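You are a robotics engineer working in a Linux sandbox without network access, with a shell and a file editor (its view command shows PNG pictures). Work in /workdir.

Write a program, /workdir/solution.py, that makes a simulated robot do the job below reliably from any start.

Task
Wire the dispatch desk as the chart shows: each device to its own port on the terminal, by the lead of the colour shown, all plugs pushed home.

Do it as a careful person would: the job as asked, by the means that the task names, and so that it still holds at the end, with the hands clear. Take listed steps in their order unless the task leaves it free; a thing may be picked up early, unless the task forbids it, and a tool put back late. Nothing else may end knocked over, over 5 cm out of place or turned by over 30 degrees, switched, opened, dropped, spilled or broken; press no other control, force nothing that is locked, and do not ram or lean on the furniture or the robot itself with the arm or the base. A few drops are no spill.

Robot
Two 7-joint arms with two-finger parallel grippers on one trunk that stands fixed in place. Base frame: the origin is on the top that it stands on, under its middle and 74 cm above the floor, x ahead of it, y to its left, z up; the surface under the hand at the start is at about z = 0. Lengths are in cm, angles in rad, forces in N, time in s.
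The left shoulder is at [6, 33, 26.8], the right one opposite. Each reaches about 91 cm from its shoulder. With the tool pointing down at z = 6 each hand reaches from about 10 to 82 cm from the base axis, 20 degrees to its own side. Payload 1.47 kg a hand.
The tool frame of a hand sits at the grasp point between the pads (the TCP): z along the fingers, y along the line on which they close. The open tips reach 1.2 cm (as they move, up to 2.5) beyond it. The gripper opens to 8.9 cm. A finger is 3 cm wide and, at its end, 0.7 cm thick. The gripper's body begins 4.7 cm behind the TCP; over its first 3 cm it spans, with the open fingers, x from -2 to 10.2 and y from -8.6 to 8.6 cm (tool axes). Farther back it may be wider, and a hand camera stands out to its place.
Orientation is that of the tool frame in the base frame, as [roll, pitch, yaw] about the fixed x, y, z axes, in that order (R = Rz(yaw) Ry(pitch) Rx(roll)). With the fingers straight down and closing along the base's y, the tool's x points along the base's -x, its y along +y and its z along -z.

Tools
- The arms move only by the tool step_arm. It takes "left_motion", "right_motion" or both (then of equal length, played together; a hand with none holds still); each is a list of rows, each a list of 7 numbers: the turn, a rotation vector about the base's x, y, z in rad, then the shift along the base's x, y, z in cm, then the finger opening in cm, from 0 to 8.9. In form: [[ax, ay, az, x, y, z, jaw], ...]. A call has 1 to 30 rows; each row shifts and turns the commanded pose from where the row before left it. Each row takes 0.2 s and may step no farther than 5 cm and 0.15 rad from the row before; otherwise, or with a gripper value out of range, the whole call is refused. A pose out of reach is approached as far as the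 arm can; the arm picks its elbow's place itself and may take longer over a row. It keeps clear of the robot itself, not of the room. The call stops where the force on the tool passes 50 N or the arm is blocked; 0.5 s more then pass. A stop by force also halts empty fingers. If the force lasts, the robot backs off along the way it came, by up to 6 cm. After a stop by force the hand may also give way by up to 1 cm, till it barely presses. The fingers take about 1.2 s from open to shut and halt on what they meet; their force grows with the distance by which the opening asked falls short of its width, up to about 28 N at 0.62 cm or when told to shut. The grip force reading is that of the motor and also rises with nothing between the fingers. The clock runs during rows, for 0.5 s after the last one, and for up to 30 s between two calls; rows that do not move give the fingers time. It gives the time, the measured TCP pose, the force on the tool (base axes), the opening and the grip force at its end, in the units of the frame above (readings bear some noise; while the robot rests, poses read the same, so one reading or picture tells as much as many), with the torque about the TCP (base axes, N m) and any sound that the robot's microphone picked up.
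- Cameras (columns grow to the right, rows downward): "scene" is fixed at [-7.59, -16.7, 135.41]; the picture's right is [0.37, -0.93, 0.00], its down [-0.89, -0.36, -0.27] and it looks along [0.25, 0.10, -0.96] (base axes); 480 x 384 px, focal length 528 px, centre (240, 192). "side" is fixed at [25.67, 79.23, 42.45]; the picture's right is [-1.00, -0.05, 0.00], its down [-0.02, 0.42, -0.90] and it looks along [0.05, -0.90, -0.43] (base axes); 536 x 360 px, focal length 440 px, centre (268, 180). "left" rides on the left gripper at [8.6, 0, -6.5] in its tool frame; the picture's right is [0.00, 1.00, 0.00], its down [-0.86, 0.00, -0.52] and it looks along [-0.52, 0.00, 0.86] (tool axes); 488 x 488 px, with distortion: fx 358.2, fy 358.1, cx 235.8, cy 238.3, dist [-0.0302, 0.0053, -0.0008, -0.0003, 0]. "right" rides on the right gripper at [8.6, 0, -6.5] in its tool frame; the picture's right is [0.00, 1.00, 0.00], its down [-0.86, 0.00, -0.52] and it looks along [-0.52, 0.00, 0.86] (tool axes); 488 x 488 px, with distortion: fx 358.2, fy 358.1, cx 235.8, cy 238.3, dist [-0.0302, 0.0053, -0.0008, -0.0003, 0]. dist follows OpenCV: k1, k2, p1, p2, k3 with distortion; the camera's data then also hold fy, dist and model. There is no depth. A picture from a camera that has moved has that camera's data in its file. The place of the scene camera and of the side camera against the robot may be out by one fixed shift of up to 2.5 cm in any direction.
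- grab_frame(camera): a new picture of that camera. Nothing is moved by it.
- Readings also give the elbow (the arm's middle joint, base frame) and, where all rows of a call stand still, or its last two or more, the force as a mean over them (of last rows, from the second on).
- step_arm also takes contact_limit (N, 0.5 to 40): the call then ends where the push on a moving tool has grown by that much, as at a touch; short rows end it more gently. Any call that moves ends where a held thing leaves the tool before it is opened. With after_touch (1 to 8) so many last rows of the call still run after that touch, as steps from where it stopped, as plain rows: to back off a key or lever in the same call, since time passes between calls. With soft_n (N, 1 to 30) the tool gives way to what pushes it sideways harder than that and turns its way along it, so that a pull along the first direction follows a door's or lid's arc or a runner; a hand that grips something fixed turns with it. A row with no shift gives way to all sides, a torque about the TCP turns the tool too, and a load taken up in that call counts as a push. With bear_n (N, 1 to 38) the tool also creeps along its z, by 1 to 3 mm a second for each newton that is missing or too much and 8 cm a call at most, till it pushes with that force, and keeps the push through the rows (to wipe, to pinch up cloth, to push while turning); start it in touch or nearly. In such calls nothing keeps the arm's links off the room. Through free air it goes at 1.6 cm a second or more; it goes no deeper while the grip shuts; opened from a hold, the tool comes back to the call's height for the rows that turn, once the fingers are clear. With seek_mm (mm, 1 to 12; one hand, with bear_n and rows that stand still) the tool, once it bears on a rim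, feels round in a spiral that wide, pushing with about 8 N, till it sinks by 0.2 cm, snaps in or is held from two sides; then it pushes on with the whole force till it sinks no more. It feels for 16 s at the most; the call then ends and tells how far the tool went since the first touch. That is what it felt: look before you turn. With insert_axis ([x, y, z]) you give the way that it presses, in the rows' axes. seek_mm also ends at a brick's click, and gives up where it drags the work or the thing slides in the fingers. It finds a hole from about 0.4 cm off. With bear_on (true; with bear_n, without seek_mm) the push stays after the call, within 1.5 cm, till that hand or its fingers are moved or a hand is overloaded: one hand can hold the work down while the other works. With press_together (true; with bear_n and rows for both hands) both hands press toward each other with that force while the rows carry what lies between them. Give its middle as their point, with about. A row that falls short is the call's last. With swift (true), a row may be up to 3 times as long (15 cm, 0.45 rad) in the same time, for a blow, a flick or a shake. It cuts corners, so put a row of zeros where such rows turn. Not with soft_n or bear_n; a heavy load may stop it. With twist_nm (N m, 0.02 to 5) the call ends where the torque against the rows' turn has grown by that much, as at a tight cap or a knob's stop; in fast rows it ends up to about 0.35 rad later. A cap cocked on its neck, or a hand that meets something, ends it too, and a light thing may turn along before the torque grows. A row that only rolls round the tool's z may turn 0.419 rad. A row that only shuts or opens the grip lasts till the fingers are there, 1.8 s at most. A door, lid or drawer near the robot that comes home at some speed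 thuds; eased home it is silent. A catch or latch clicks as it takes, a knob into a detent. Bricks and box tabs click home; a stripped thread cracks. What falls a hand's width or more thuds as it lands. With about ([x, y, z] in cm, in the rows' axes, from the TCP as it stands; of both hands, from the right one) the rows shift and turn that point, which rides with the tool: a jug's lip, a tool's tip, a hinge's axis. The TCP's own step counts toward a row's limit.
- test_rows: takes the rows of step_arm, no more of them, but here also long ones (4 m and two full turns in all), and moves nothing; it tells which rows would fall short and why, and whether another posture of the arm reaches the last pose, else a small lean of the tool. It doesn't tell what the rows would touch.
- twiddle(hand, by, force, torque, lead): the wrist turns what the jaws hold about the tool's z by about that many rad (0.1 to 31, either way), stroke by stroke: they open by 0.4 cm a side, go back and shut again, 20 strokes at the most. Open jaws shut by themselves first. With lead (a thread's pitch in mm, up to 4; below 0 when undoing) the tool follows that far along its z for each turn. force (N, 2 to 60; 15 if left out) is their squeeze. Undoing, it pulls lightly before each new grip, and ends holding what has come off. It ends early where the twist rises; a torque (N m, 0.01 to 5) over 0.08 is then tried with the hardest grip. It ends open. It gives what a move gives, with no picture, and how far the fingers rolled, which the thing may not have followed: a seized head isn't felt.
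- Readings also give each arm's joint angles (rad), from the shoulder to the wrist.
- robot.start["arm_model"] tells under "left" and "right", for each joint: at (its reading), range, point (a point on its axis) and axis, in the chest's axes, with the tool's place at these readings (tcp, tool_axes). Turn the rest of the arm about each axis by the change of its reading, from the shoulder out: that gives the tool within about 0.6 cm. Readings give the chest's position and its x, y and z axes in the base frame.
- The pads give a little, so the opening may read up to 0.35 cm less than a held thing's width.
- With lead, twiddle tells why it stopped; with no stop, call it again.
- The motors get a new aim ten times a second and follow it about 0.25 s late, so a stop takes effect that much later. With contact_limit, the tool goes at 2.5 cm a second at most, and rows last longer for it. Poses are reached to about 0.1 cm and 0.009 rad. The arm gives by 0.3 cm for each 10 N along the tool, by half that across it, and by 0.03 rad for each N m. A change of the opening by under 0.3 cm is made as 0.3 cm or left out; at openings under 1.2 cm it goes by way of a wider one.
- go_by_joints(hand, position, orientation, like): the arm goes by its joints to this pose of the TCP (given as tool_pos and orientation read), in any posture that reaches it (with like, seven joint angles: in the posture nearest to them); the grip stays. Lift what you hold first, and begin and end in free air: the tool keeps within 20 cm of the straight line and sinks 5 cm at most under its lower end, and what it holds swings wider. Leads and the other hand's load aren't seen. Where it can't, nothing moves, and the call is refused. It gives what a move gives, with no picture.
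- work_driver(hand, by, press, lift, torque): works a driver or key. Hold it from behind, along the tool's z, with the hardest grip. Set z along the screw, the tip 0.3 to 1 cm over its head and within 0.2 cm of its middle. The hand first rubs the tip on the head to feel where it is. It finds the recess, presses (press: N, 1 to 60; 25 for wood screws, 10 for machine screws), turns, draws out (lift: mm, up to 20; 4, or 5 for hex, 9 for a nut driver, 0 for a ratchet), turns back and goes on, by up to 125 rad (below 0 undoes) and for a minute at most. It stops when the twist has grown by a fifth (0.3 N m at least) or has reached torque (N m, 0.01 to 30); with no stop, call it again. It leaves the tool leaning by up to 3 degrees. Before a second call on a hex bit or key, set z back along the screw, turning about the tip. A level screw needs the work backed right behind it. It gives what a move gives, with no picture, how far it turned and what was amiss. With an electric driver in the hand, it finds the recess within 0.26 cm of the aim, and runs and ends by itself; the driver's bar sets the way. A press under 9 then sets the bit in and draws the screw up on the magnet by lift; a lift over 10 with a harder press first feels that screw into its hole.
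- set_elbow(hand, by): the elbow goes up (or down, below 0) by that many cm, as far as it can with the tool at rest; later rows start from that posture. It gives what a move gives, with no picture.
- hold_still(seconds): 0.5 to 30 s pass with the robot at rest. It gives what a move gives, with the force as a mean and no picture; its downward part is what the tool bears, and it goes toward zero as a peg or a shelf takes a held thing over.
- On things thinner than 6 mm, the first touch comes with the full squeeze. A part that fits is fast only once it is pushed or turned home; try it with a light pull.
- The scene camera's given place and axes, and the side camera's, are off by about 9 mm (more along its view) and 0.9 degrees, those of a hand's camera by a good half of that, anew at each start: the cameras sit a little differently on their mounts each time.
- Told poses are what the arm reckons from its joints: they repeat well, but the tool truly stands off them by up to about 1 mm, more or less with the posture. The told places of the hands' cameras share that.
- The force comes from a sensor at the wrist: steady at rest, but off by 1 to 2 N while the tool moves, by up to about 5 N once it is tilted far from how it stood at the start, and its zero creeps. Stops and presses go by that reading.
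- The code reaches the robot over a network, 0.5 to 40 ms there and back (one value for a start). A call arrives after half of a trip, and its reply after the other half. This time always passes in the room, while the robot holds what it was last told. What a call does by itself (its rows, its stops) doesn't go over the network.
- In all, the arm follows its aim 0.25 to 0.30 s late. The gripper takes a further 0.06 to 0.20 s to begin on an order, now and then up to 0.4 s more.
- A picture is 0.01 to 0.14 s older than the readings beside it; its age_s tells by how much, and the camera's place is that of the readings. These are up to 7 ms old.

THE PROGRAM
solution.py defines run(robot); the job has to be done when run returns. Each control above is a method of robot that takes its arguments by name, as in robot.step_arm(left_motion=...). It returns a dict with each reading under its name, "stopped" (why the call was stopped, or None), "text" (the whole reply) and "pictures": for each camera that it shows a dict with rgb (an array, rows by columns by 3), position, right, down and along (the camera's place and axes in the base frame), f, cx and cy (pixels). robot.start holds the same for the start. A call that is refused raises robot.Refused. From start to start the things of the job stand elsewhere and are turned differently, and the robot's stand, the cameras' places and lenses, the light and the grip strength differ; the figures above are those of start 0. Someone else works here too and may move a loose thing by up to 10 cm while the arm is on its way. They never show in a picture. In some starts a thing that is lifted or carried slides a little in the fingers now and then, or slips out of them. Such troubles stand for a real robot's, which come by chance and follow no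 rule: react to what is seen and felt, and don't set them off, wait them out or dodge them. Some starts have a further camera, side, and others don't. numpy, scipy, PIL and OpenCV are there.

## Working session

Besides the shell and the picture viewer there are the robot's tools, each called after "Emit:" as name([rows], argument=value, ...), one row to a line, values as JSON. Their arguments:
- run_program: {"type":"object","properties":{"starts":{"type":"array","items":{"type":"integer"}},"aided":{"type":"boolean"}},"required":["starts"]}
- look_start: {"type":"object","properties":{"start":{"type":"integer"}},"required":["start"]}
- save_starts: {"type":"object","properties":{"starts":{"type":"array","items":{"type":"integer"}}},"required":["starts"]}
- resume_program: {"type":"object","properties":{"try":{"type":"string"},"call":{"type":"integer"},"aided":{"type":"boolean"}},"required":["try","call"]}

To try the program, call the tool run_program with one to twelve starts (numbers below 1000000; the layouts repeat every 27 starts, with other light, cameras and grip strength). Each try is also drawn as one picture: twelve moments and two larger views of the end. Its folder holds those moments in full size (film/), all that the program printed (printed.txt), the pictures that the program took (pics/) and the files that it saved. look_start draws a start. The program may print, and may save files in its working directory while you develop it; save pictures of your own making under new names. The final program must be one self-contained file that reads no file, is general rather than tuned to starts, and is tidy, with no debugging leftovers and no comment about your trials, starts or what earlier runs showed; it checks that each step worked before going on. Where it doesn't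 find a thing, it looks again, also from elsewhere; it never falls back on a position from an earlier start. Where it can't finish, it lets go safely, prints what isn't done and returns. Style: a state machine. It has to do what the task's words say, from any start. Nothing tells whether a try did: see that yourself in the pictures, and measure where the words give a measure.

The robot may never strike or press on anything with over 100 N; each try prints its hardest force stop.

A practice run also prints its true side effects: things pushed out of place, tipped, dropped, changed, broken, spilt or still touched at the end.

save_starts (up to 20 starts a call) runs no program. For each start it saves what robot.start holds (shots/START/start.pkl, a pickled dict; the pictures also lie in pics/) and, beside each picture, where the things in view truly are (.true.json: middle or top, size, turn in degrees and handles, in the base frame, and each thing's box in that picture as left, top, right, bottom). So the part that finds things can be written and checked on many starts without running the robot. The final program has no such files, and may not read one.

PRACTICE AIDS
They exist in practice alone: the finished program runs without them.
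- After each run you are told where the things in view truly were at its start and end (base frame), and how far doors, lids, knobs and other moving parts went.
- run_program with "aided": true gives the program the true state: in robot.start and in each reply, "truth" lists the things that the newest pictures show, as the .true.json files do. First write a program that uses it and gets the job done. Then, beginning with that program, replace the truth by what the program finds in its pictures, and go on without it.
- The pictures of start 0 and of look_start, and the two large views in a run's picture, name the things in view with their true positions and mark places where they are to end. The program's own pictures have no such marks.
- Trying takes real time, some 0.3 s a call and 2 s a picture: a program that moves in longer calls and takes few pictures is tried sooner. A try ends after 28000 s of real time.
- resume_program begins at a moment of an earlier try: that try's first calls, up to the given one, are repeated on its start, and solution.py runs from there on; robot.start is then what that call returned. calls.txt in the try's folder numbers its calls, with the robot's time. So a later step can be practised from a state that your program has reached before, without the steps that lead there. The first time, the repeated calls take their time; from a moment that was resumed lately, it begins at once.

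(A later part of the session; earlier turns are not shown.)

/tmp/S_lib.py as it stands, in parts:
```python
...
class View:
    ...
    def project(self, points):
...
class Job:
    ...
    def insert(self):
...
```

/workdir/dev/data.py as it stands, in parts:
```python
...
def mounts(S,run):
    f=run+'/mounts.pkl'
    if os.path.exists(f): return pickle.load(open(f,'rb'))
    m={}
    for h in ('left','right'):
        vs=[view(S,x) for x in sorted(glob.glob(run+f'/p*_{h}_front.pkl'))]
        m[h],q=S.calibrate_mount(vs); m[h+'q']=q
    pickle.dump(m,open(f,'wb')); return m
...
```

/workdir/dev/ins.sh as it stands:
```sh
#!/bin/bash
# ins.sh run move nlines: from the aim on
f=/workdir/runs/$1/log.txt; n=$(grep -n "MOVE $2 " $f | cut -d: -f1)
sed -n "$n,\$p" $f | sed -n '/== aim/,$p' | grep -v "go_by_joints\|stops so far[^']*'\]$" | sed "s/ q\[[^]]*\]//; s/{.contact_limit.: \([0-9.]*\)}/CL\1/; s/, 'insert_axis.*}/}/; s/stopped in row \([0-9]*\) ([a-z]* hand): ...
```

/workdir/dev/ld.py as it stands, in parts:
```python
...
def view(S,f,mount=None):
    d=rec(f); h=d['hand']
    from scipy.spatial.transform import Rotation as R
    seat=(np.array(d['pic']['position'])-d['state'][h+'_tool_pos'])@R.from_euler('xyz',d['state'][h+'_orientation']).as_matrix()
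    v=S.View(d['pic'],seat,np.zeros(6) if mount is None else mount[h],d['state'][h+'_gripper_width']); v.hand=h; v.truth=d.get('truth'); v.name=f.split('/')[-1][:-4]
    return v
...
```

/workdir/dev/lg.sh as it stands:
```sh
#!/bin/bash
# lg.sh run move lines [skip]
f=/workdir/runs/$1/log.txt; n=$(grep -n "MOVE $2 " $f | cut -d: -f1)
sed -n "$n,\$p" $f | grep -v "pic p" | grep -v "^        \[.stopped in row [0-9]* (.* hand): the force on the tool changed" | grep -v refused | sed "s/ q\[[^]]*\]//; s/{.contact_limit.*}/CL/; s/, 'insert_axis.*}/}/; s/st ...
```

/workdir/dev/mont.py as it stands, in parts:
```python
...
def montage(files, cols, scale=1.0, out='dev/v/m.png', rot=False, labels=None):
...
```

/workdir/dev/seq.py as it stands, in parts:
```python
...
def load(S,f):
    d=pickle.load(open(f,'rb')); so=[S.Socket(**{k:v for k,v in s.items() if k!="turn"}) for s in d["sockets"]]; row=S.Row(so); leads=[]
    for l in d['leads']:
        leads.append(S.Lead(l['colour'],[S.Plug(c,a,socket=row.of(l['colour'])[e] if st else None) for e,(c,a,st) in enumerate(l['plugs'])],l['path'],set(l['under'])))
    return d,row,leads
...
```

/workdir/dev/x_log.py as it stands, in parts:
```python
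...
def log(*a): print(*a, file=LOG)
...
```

```bash
cd /workdir && python3 dev/seq.py 029_start51 1 21 3 0.28; grep -E "MOVE" runs/029_start51/log.txt | cut -c1-150 | sed 's/style.*//' | sed -n 7,24p
```

```text
   MOVE 7 rpL22 cost -2.28 way [[18.0, -9.0, 85.0], [12.0, 21.0, 85.0]] 
   MOVE 8 yIR cost -1.51 way [[27.0, -2.0, 47.0], [26.0, -5.0, 47.0], [26.0, -9.0, 28.0], [34.0, -9.0, 0.0]] 
   MOVE 9 yIR cost -1.48 way [[28.0, -34.0, -48.0], [30.0, -36.0, -32.0], [32.0, -38.0, -16.0], [34.0, -39.0, 0.0]] 
   MOVE 10 rIL cost -0.76 way [[13.0, 9.0, 103.0], [18.0, 8.0, 103.0], [18.0, 6.0, 62.0], [34.0, -2.0, 0.0]] 
   MOVE 11 rcL cost -2.18 way [[20.0, -6.0, -107.0], [12.0, 9.0, -107.0]] 
   MOVE 12 bIR cost -0.84 way [[25.0, 39.0, 68.0], [30.0, 39.0, 68.0], [30.0, 40.0, 41.0], [34.0, 32.0, 0.0]] 
   MOVE 13 gIL cost 0.38 way [[17.0, 3.0, 88.0], [30.0, 13.0, 88.0], [30.0, 33.0, 53.0], [34.0, 17.0, 0.0]] 
   MOVE 14 gIL cost -1.03 way [[23.0, -4.0, -54.0], [26.0, -1.0, -36.0], [30.0, 2.0, -18.0], [34.0, 5.0, 0.0]] 
   MOVE 15 rpL16 cost -0.31 way [[17.0, 16.0, 57.0], [23.0, 38.0, 57.0]] 
   MOVE 16 rIR cost 0.78 way [[23.0, 4.0, -66.0], [22.0, -4.0, -66.0], [22.0, -19.0, -40.0], [34.0, -19.0, 0.0]] 
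   MOVE 17 rcR cost 2.10 way [[20.0, -2.0, -91.0], [15.0, -11.0, -120.0]] 
   MOVE 18 rIL cost -1.57 way [[34.0, -20.0, 13.0], [34.0, -20.0, 9.0], [34.0, -19.0, 4.0], [34.0, -19.0, 0.0]] 
   MOVE 19 rTR6 cost -1.30 way [[22.0, -18.0, -173.0], [22.0, -18.0, -173.0]] 
   MOVE 20 rIR cost 1.37 way [[28.0, -16.0, 11.0], [30.0, -17.0, 7.0], [32.0, -18.0, 4.0], [34.0, -19.0, 0.0]] 
   MOVE 21 rpL16 cost -0.22 way [[18.0, 4.0, 43.0], [24.0, 42.0, 43.0]] 
   MOVE 22 rpL cost 2.66 way [[19.0, 9.0, 107.0], [23.0, 6.0, 107.0]] 
   MOVE 23 rTL6 cost -0.26 way [[19.0, 14.0, -85.0], [19.0, 14.0, -85.0]] 
   MOVE 24 rIL cost 0.24 way [[23.0, 6.0, -64.0], [22.0, 1.0, -64.0], [22.0, -9.0, -38.0], [34.0, -19.0, 0.0]] 
```

View /workdir/dev/v/m.png

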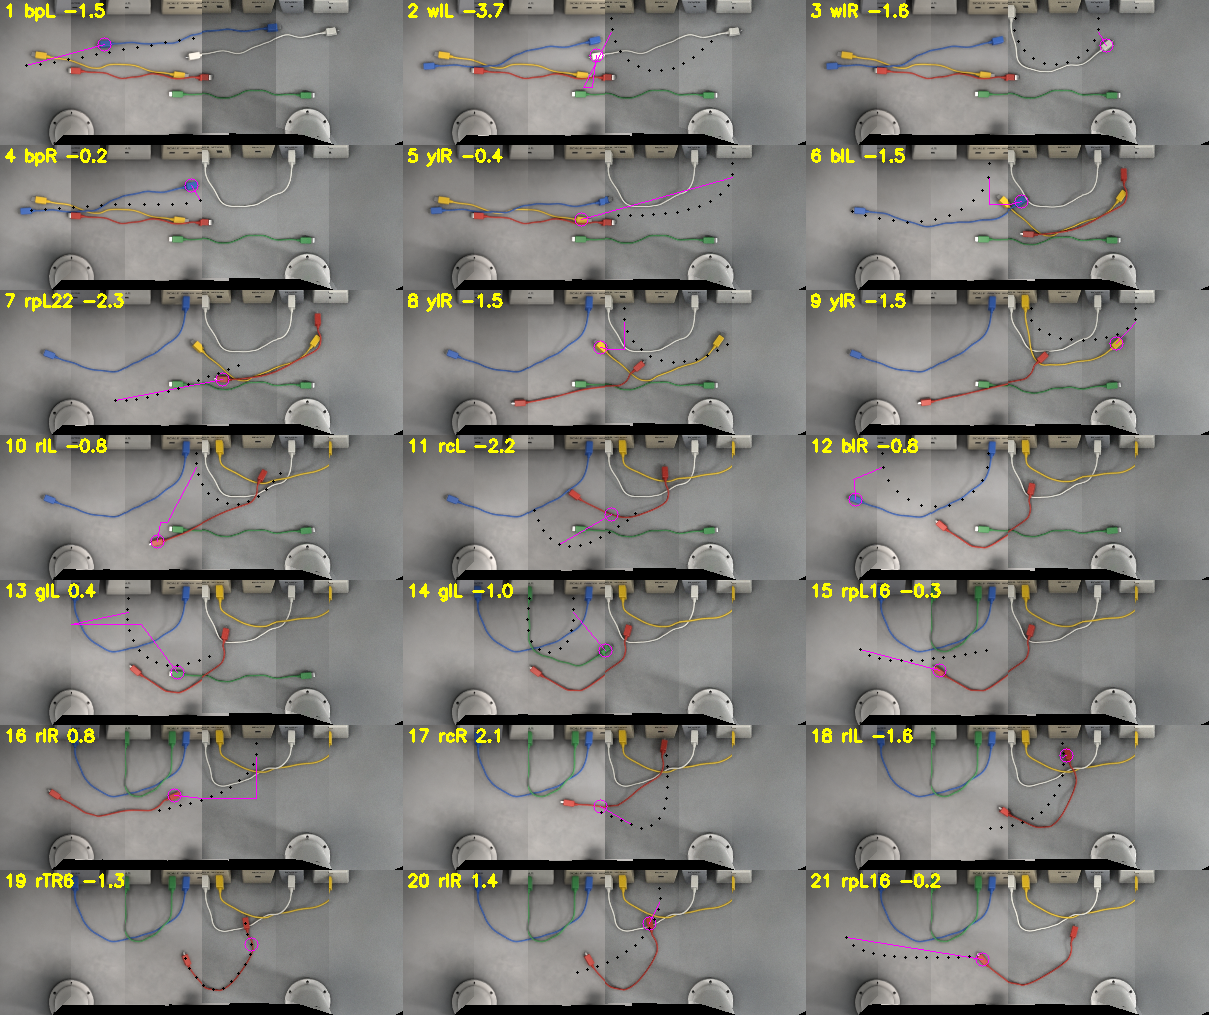

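```bash
cd /workdir && python3 - <<'EOF'
import re
t=open('runs/029_start51/log.txt').read(); pics=[]
for part in re.split(r'\n   MOVE ',t)[1:]:
    k,tag=part.split()[:2]
    if tag[0]!='r': continue
    way=re.search(r'way (\[\[.*\]\])',part).group(1); way=eval(way)
    w=re.findall(r' w([\d.]+) ',part.split('== carry')[0])[-1]
    s=f"{k} {tag} {way[0]}->{way[-1][1]} w{w} "
    if tag[1]=='T': s+=re.search(r"style (\{.*?\})",part).group(1)+' '+' '.join(re.findall(r' (r-?[\d.]+) F',part.split('== turn')[1].split('== look')[0]))
    for m in re.finditer(r"went since the first touch: (\[.*?\]).*?\(\w+ hand\): (.{22})",part): s+=' '+m.group(1)+m.group(2)
    p=re.search(r'pic p(\d+)_\w+_aim',part)
    if p: pics.append(str(int(p.group(1)))); s+=' pic'+p.group(1)
    print(s)
print(','.join(pics))
EOF
```

```text
7 rpL22 [18.0, -9.0, 85.0]->21.0 w1.77 
10 rIL [13.0, 9.0, 103.0]->-2.0 w1.6  pic086
11 rcL [20.0, -6.0, -107.0]->9.0 w0.31 
15 rpL16 [17.0, 16.0, 57.0]->38.0 w1.8 
16 rIR [23.0, 4.0, -66.0]->-19.0 w1.6  [0.55, -0.04, 0.34]it sank and bears agai pic132
17 rcR [20.0, -2.0, -91.0]->-11.0 w0.27 
18 rIL [34.0, -20.0, 13.0]->-19.0 w1.6  pic149
19 rTR6 [22.0, -18.0, -173.0]->-18.0 w0.31 {'roll': -0.1, 'floor': 0.0} r53.9 r53.9 r53.9 r-0.4
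20 rIR [28.0, -16.0, 11.0]->-19.0 w1.6  pic164
21 rpL16 [18.0, 4.0, 43.0]->42.0 w1.6 
22 rpL [19.0, 9.0, 107.0]->6.0 w1.6 
23 rTL6 [19.0, 14.0, -85.0]->14.0 w0.31 {'roll': -0.1, 'floor': 0.0} r53.8 r53.8 r53.8 r-0.3
24 rIL [23.0, 6.0, -64.0]->-19.0 w1.6  pic193
25 rTR6 [15.0, 5.0, -140.0]->5.0 w0.27 {'roll': 0.1, 'floor': 0.0} r-54.0 r-54.0 r-54.0 r0.3
26 rTR6 [22.0, -14.0, -20.0]->-14.0 w0.31 {'roll': 0.1, 'floor': 0.0} r-54.0 r-54.0 r-54.0 r-0.0
27 rIL [20.0, 8.0, 35.0]->-2.0 w1.6  pic215
28 rTR6 [23.0, -7.0, -157.0]->-7.0 w0.27 {'roll': -0.1, 'floor': 0.0} r54.1 r54.1 r54.1 r0.1
29 rIL [27.0, -3.0, 34.0]->-2.0 w1.6  pic230
30 rTR6 [19.0, -7.0, -162.0]->-7.0 w0.27 {'roll': 0.1, 'floor': 0.0} r-54.3 r-54.2 r-54.2 r-37.4
31 rIR [26.0, -4.0, 45.0]->-2.0 w1.6  pic245
32 rTL6 [22.0, -7.0, 7.0]->-7.0 w0.27 {'roll': 0.1, 'floor': 0.0} r-54.0 r-54.0 r-54.0 r-0.1
33 rIR [27.0, -3.0, 27.0]->-2.0 w1.6  pic260
34 rTR6 [16.0, -7.0, -149.0]->-7.0 w0.31 {'roll': 0.1, 'floor': 0.0} r-53.6 r-53.5 r-53.5 r0.3
35 rIL [26.0, -2.0, 42.0]->-2.0 w1.6  pic275
36 rTL6 [22.0, -7.0, 10.0]->-7.0 w0.27 {'roll': 0.1, 'floor': 0.0} r-54.1 r-54.1 r-54.1 r-0.0
37 rIR [28.0, -11.0, 48.0]->-19.0 w1.6  pic290
38 rIL [28.0, -2.0, 13.0]->-2.0 w1.6  pic298
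39 rTR6 [16.0, -7.0, -153.0]->-7.0 w0.31 {'roll': 0.1, 'floor': 0.0} r-53.7 r-53.7 r-53.7 r0.2
41 rIR [27.0, -3.0, 38.0]->-2.0 w1.6  pic313
42 rTL6 [22.0, -3.0, -10.0]->-3.0 w0.27 {'roll': 0.1, 'floor': 0.0} r-54.1 r-54.1 r-54.1 r0.2
43 rIL [29.0, -1.0, 2.0]->-2.0 w1.6  pic328
86,132,149,164,193,215,230,245,260,275,290,298,313,328
```

```bash
cd /workdir && python3 - <<'EOF'
import sys; sys.path.insert(0,'/workdir/dev')
from seq import *
S=lib(); run='/workdir/runs/029_start51'; m=pickle.load(open(run+'/mounts.pkl','rb')); ims=[];labs=[]
for k in (7,10,16,18,20,21,24,27,29,31,33,35,37,38,41,43):
    d,row,leads=load(S,f'{run}/m{k:02d}.pkl'); v=view(S,glob.glob(f"{run}/p{d['pic']:03d}_*")[0],m)
    c=v.project(np.r_[d['way'][0,:2],0.8]).astype(int); im=v.rgb[...,::-1]
    ims.append(np.ascontiguousarray(im[c[1]-80:c[1]+80,c[0]-70:c[0]+70][::-1,::-1])); labs.append(f"{k} {d['tag']}")
montage(ims,6,1.4,'/workdir/dev/v/m.png',labels=labs)
EOF
W=150 dev/ins.sh 029_start51 16 12;  W=150 dev/ins.sh 029_start51 20 8; W=150 dev/ins.sh 029_start51 29 8; W=150 dev/lg.sh 029_start51 28 18
```

```text
== aim
#492 [913.1] r [32.51, -18.95, 5.7] h0.1 l10.1 r-0.2 F[0.7, 0.5, -0.6] w1.6 CL6 
pic p132_right_aim
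fit red q0.85 [ 33.82 -18.93   3.15] d [ 0.25  0.02 -0.23] [-0.03 -4.44  0.68]
== insert
#494 [915.1] r [35.26, -19.03, 6.06] h0.2 l5.3 r0.2 F[0.6, 0.3, -0.5] w1.6 CL6 
#495 [921.1] r [36.32, -19.08, 6.27] h0.7 l-4.6 r0.6 F[-0.2, 0.6, -0.2] w1.6 {'bear_n': 25, 'seek_mm': 5} STOP5 it sank and bears again, or is held fr
['the right tool went since the first touch: [0.55, -0.04, 0.34]', 'STOP5 it sank and bears again, or is held from two sides
#496 [923.3] r [36.33, -19.15, 6.19] h0.6 l-4.7 r0.3 F[-0.2, 0.2, 0.1] w1.6 CL38.0 STOP8 touch
== release
#497 [924.2] r [36.35, -19.12, 6.24] h0.5 l-4.7 r0.9 F[0.3, 0.3, 0.1] w2.41  
#498 [925.0] r [36.35, -19.12, 6.24] h0.5 l-4.7 r0.9 F[0.3, 0.2, 0.0] w2.41  
== aim
#613 [1106.9] r [32.63, -18.85, 5.74] h-0.2 l10.0 r0.1 F[0.4, 0.1, -0.2] w1.6 CL6 
pic p164_right_aim
fit red q0.82 [ 33.82 -18.85   3.39] d [ 0.24  0.01 -0.02] [-0.09 -0.41  0.15]
== insert
#615 [1108.8] r [35.21, -18.94, 5.74] h-0.3 l9.5 r0.2 F[0.3, 0.3, -0.2] w1.6 CL6 
#616 [1126.4] r [36.03, -19.37, 5.44] h0.3 l8.7 r1.2 F[-8.5, 3.0, 0.1] w1.6 {'bear_n': 25, 'seek_mm': 5} 
['the right tool went since the first touch: [0.12, -0.43, -0.2]']
== aim
#878 [1597.8] l [32.35, -1.75, 5.35] h0.1 l13.7 r-0.1 F[-1.0, 0.2, -0.1] w1.6 CL6 
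pic p230_left_aim
fit red q0.85 [33.67 -1.76  3.31] d [0.19 0.01 0.08] [-0.01  0.64  0.05]
== insert
#880 [1599.6] l [34.89, -1.8, 5.34] h0.0 l14.3 r-0.2 F[-0.9, 0.1, -0.1] w1.6 CL6 
#881 [1616.4] l [35.75, -2.09, 4.14] h-0.7 l13.9 r1.1 F[-8.4, -1.0, 2.2] w1.6 {'bear_n': 25, 'seek_mm': 5} 
['the left tool went since the first touch: [0.01, -0.27, -1.12]']
MOVE 28 rTR6 cost -0.20 way [[23.0, -7.0, -157.0], [23.0, -7.0, -157.0]]
== approach
#842 [1525.7] r [22.64, -7.45, 9.59] h-156.5 l0.2 r-6.2 F[0.1, 0.5, 0.0] w2.55 
== grip
#844 [1530.0] r [22.79, -7.76, 2.68] h-156.5 l0.1 r-6.2 F[0.0, 0.6, 0.1] w2.55 CL STOP19 touch
#845 [1530.8] r [22.8, -7.75, 2.68] h-156.5 l0.1 r-6.2 F[0.0, 0.5, -0.1] w2.55 
#846 [1532.2] r [22.77, -7.73, 2.61] h-156.5 l0.1 r-6.2 F[-0.1, 0.5, -0.3] w0.27 
#847 [1533.1] r [22.77, -7.73, 2.61] h-156.5 l0.1 r-6.2 F[0.0, 0.6, -0.3] w0.27 
== carry
#848 [1534.3] r [22.74, -7.73, 3.23] h-156.5 l0.1 r-6.2 F[0.0, 0.8, -0.3] w0.27 
#849 [1536.9] r [22.5, -7.45, 7.53] h-156.5 l-0.0 r-5.9 F[0.2, 0.6, -0.6] w0.27 CL
== turn
#850 [1540.8] r [21.82, -5.73, 2.83] h-156.7 l-0.2 r54.1 F[0.4, 0.0, -1.1] w0.27 CL
#851 [1542.0] r [21.81, -5.73, 2.82] h-156.7 l-0.2 r54.1 F[0.5, 0.0, -1.0] w1.5 
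#852 [1543.0] r [21.82, -5.73, 2.82] h-156.7 l-0.2 r54.1 F[0.4, 0.0, -1.0] w1.5 
#853 [1546.9] r [21.18, -4.28, 10.96] h-156.9 l-0.1 r0.1 F[0.1, 0.5, -0.4] w1.5 
== look
#854 [1548.3] r [21.14, -4.28, 24.97] h-156.8 l-0.2 r0.1 F[0.0, 0.3, -0.6] w1.5 
```

View /workdir/dev/v/m.png

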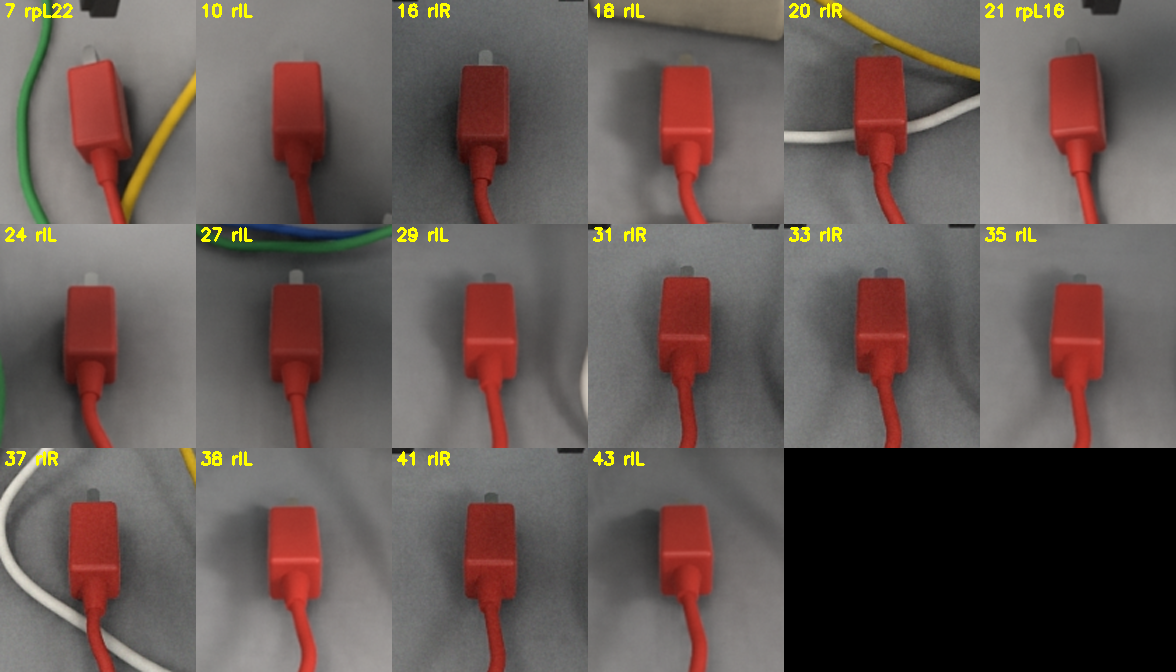

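```bash
cd /workdir && cat dev/x_turn.py | head -50; for r in runs/01[5-9]_* runs/020_*; do echo "$r: $(tail -3 $r/printed.txt | tr '\n' '|' | cut -c1-260)"; done; python3 - <<'EOF'
import re,glob,collections
W=collections.defaultdict(list); T=[]
for f in sorted(glob.glob('runs/02[1259]_*/log.txt')):
    t=open(f).read()
    for part in re.split(r'\n   MOVE ',t)[1:]:
        k,tag=part.split()[:2]
        if '== carry' not in part: continue
        w=float(re.findall(r' w([\d.]+) ',part.split('== carry')[0])[-1])
        if tag[1]=='p' and tag[3:]: W[tag[3:]].append(w)
        if tag[1]=='T' or (tag[1]=='I' and w<1.635 and tag[0]!='w'): T.append(f[5:16]+':'+k+tag)
for k,v in W.items(): print(k,sorted(v)[::max(1,len(v)//20)])
print([t for t in T if '51' not in t])
EOF
```

```text
def _resume(job):
    rig = job.rig; spy = rig.robot; hand = 'right'
    rig.mount = {h: np.array(v) for h, v in MOUNT.items()}
    pickle.dump(dict(job.rig.mount), open('mounts.pkl', 'wb'))
    job.row = Row([Socket(**{**s, 'place': np.array(s['place'])}) for s in SOCKETS])
    job.let_go(hand)
    def see():
        rig.go(hand, look_pose(hand, 25, -34, -20), JAW_WIDE); spy.tag = 'see'; views = [rig.look(hand)]
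        return DeskMap(views, job.row).find_lead('green', job.row.of('green'))
    lead = see()
    for node, lift in ((9, 5.5), (10, 4.0), (9, 5.5)):
        nodes = resampled(lead.path[:, :2], count=NODES)
        along = directions(nodes)[node - 1:node + 1].mean()
        spot = np.r_[nodes[node], wrap(along)]; log('spot', spot)
        first, last = grip_poses(spot, roll=np.radians(-6), floor=0.0), grip_poses(spot, roll=np.radians(54), floor=-0.2)
        rig.go(hand, moved(first, z=2.5), 2.0)
        job.take(hand, first, 0.3)
        log('reach', rig.reaches(hand, [moved(first, z=lift), moved(last, z=lift - 1), last]), hand_room(last, job.row), arm_strain(hand, last))
        rig.move({hand: [moved(first, z=lift), moved(last, z=lift - 1), last]}, stride=0.5, contact_limit=6)
        spy.tag = 'low'; rig.look(hand)
        rig.set_jaw(hand, 1.5); rig.wait(hand, 2)
        away = moved(rig.aim[hand], *(-2.0 * tool_axes(*last[3:])[:, 2]))
        rig.move({hand: [away, pose(away[:3] + HOVER * UP, last[3])]}, stride=0.6)
        lead = see() or lead
def run(robot):
    _resume(Job(Spy(robot)))
runs/015_start17: Not done: no plug is home in the sockets for green at y = 17, green at y = 5, red at y = -2, white at y = -6, yellow at y = -9, red at y = -19, yellow at y = -40|gpR gTR gpR gcR gcR !plan>finish clock 570 real 1490|
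runs/016_start17: 
runs/017_start17: 
runs/018_start17: 
runs/019_start30: Not done: no plug is home in the sockets for blue at y = 31, blue at y = 2, red at y = -2, white at y = -6, white at y = -29|bIR !grip>release bpL bcR !plan>finish clock 742 real 2160|
runs/020_start30: Not done: no plug is home in the sockets for blue at y = 31, blue at y = 2, white at y = -6, white at y = -29|rTL6 !carry>turn rcR rIL !plan>finish clock 764 real 406|
16 [1.6, 1.8, 1.84, 1.87, 1.88, 1.89, 1.91, 1.91, 1.92, 1.92, 1.92, 1.92, 1.92, 1.92, 1.93, 1.95, 1.95, 1.96, 1.96, 1.96, 1.96, 1.97, 1.99]
28 [1.99, 1.99, 2.0, 2.0, 2.0, 2.0, 2.03, 2.03, 2.03, 2.03, 2.04, 2.04, 2.04, 2.05, 2.05, 2.05, 2.05, 2.05, 2.05, 2.05]
22 [1.77, 1.92, 1.92, 1.96, 1.96, 1.98, 1.98, 1.98, 1.98, 1.98, 1.98, 1.98, 1.99, 1.99, 1.99, 2.0, 2.0, 2.0, 2.0, 2.0, 2.0, 2.0, 2.0, 2.01, 2.01, 2.01, 2.04]
['021_start23:26yIR', '021_start23:29yIL', '022_start31:17bIL']
```

```bash
cd /workdir; ls; wc -l src/*.py; cat src/a_head.py src/c_rig.py
```

```text
dev
pics
runs
shots
solution.py
src
start0
   82 src/a_head.py
  143 src/b_view.py
  151 src/c_rig.py
  123 src/d_sockets.py
  406 src/e_leads.py
  111 src/f_model.py
  368 src/g_plan.py
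  388 src/h_job.py
 1772 total
"""Wire the dispatch desk as its chart shows.

Lengths are in cm, angles in rad unless a name says degrees, forces in N. The base frame has x
ahead, y to the left and z up; the desk top is z = 0. A plug's heading is the direction in which
its nose points; the sockets face the robot, so a plug goes in at heading 0.
"""
from dataclasses import dataclass, field
from enum import Enum
from functools import cached_property
from itertools import product

import cv2
import numpy as np
from scipy import ndimage, sparse
from scipy.optimize import least_squares
from scipy.sparse.csgraph import dijkstra
from scipy.spatial import cKDTree
from scipy.spatial.transform import Rotation

HANDS = ("left", "right")
SIDE = {"left": 1, "right": -1}
OTHER = {"left": "right", "right": "left"}
COLOURS = ("red", "yellow", "green", "blue", "white")
UP = np.array([0.0, 0.0, 1.0])

# The parts, as built.
BODY_HALF = np.array([1.5, 0.83, 0.8])    # plug body: along its axis, across, up
BODY_ROUNDING = 0.2
BOOT_END = 2.5                            # from the body's middle back to where the cable begins
CABLE_RADIUS = 0.2
SOCKET_SIZE = {"slot": (1.35, 0.6), "round": (0.7, 0.7), "jack": (1.32, 0.92)}
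NOSE_LENGTH = {"slot": 0.9, "round": 1.0, "jack": 1.3}
PORT_PITCH = 3.6
NODES = 13                                # points by which a lead is modelled
SAG_LENGTH = 9.0                          # a cable that leaves a socket sinks to the desk over about this

# The robot's feet on the desk: middle and radius.
BASE = {"left": np.array([6.0, 33.0]), "right": np.array([6.0, -33.0])}
FEET = ((BASE["left"], 6.4), (BASE["right"], 6.4), (np.zeros(2), 5.0))
SHOULDER = {"left": np.array([9.0, 23.5]), "right": np.array([9.0, -23.5])}    # its housing, on a parked arm

# The hand.
CAMERA_PLACE = np.array([8.6, 0.0, -6.5])
CAMERA_AXES = np.array([[0.0, 1.0, 0.0], [-0.85624, 0.0, -0.51658], [-0.51658, 0.0, 0.85624]])
FINGER_HALF_WIDTH = 1.6
JAW_WIDE = 8.9


def unit(heading):
    return np.array([np.cos(heading), np.sin(heading), 0.0])


def ramp(value, low, high):
    """0 at low, 1 at high, straight between and level beyond."""
    return np.clip((value - low) / (high - low), 0, 1)


def flat_unit(heading):
    return np.stack([np.cos(heading), np.sin(heading)], -1)


def wrap(angle):
    return (angle + np.pi) % (2 * np.pi) - np.pi


def spin(axis, angle):
    return Rotation.from_euler(axis, angle).as_matrix()


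def tool_axes(heading, lean=0.0, roll=0.0):
    """Tool pointing down with its camera behind it; lean swings the fingers toward the heading."""
    return spin("z", heading) @ spin("x", roll) @ spin("y", -lean) @ np.diag([-1.0, 1.0, -1.0])


def tip_reach(opening):
    """How far the finger tips stand beyond the TCP; the fingers swing on links 5.5 cm long."""
    return np.sqrt(5.5 ** 2 - (opening / 2 - 0.9) ** 2) - 3.13


def sample(image, uv, order=1):
    return ndimage.map_coordinates(image, [uv[..., 1], uv[..., 0]], order=order, mode="nearest")



# --------------------------------------------------------------------------------------- arms

TRAVEL_HEIGHT = 25.0


def pose(place, heading, lean=0.0, roll=0.0):
    """A pose of a tool as one vector: x, y, z, heading, lean, roll."""
    return np.r_[place, heading, lean, roll]


def moved(start, x=0.0, y=0.0, z=0.0):
    return start + [x, y, z, 0, 0, 0]


def raised(start):
    return moved(start, z=max(0.0, TRAVEL_HEIGHT - start[2]))


class Rig:
    """The two arms: keeps track of what they were told, moves them and takes their pictures."""

    def __init__(self, robot):
        self.robot = robot
        self.reading = robot.start
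        self.aim = {hand: np.zeros(6) for hand in HANDS}
        self.aim = {hand: self.measured(hand) for hand in HANDS}
        self.jaw = {hand: min(self.opening(hand), JAW_WIDE) for hand in HANDS}
        self.mount = {hand: np.zeros(6) for hand in HANDS}
        self.seat = {hand: (robot.start["pictures"][hand]["position"] - self.aim[hand][:3]) @ self.axes(hand)
                     for hand in HANDS}
        self.heard = ""

    def axes(self, hand):
        return Rotation.from_euler("xyz", self.reading[hand + "_orientation"]).as_matrix()

    def measured(self, hand):
        heading, roll, dip = Rotation.from_matrix(self.axes(hand) @ tool_axes(0.0).T).as_euler("ZXY")
        near = self.aim[hand][3]
        return pose(self.reading[hand + "_tool_pos"], near + wrap(heading - near), -dip, roll)

    def opening(self, hand):
        return self.reading[hand + "_gripper_width"]

    def force(self, hand):
        return np.array(self.reading[hand + "_ft_force"], float)

    def look(self, hand):
        picture = self.robot.grab_frame(camera=hand)["pictures"][hand]
        return View(picture, self.seat[hand], self.mount[hand], self.opening(hand))

    def steps(self, hand, path, stride, turn):
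        """The poses along a path from the hand's aim, at most stride and turn apart."""
        poses = [self.aim[hand]]
        for goal in path:
            gap = goal - poses[-1]
            count = max(np.linalg.norm(gap[:3]) / stride, np.abs(gap[3:]).sum() / turn, 1)
            poses.extend(np.linspace(poses[-1], goal, int(np.ceil(count)) + 1)[1:])
        return poses

    def rows(self, hand, poses):
        rows = []
        for before, after in zip(poses, poses[1:]):
            turn = Rotation.from_matrix(tool_axes(*after[3:]) @ tool_axes(*before[3:]).T).as_rotvec()
            rows.append([*turn.tolist(), *(after - before)[:3].tolist(), float(self.jaw[hand])])
        return rows

    def arc(self, hand, goal):
        """A path to the goal that keeps its distance from the arm's own foot."""
        ends = np.array([self.aim[hand], goal])
        offsets = ends[:, :2] - BASE[hand]
        bearings, radii = np.arctan2(offsets[:, 1], offsets[:, 0]), np.linalg.norm(offsets, axis=1)
        path = np.linspace(*ends, 8)
        path[:, :2] = BASE[hand] + np.linspace(*radii, 8)[:, None] * flat_unit(np.linspace(*bearings, 8))
        return path[1:]

    def travel(self, hand, goal):
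        """Rise, then go to the goal at travelling height or more, with the elbow up. False if it fails."""
        if self.aim[hand][2] < TRAVEL_HEIGHT - 1:
            self.move({hand: [raised(self.aim[hand])]})
        goal = raised(goal)
        bearing = np.arctan2(*(goal[:2] - BASE[hand])[::-1])
        twist = np.clip(SIDE[hand] * (goal[3] - bearing) - np.pi, -2.9, 2.9)
        try:
            self.reading = self.robot.go_by_joints(
                hand=hand, position=goal[:3].tolist(), like=[-SIDE[hand] * bearing, -0.2, 0.0, 2.3, 0.0, 1.0, twist],
                orientation=Rotation.from_matrix(tool_axes(*goal[3:])).as_euler("xyz").tolist())
        except self.robot.Refused:
            path = self.arc(hand, goal)
            return self.reaches(hand, path) and not self.move({hand: path})
        self.heard += self.reading["text"]
        self.aim[hand] = goal
        self.settle(hand, self.reading["stopped"])
        return not self.reading["stopped"]

    def go(self, hand, goal, jaw):
        """Travel to a goal and come down on it from above, with the fingers at an opening. False if it fails."""
        if not self.travel(hand, goal):
            return False
        self.jaw[hand] = jaw
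        return not self.move({hand: [goal] * 2})

    def park(self, hand):
        goal = pose([22.0, SIDE[hand] * 52.0, 38.0], SIDE[hand] * np.radians(70))
        if np.abs(goal - self.aim[hand]).max() > 0.5:
            self.travel(hand, goal)

    def settle(self, hand, stopped):
        """Take the measured pose for the aim where the two have parted."""
        gap = np.abs(self.measured(hand) - self.aim[hand])
        if stopped or (np.linalg.norm(self.force(hand)) < 5 and (gap[:3].max() > 0.22 or gap[3:].max() > 0.02)):
            self.aim[hand] = self.measured(hand)

    def reaches(self, hand, path):
        """Whether the arm can follow the whole path from where it stands."""
        poses = next(poses for stride in (5, 8, 12, 20, 400)
                     if len(poses := self.steps(hand, path, stride, stride / 20)) <= 31)
        rows = self.rows(hand, poses)
        try:
            return "short" not in self.robot.test_rows(**{hand + "_motion": rows})["text"]
        except self.robot.Refused:
            return False

    def move(self, paths, stride=4.5, **options):
        """Play a path of poses for one hand or both; returns why it was stopped, or None."""
        poses = {hand: self.steps(hand, path, stride, 0.13) for hand, path in paths.items()}
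        length = max(len(steps) for steps in poses.values())
        for steps in poses.values():
            steps.extend([steps[-1]] * (length - len(steps)))
        for first in range(0, length - 1, 30):
            parts = {hand: steps[first:first + 31] for hand, steps in poses.items()}
            motions = {hand + "_motion": self.rows(hand, part) for hand, part in parts.items()}
            self.reading = self.robot.step_arm(**motions, **options)
            self.heard += self.reading["text"]
            stopped = self.reading["stopped"]
            if "out of reach" in self.reading["text"] or "would meet" in self.reading["text"]:
                stopped = stopped or "out of reach"
            for hand, part in parts.items():
                self.aim[hand] = part[-1]
                self.settle(hand, stopped or "bear_n" in options)
            if stopped:
                return stopped
        return None

    def wait(self, hand, rows, **options):
        return self.move({hand: [self.aim[hand]] * rows}, **options)

    def set_jaw(self, hand, opening):
        self.jaw[hand] = opening
        return self.wait(hand, 1)
```

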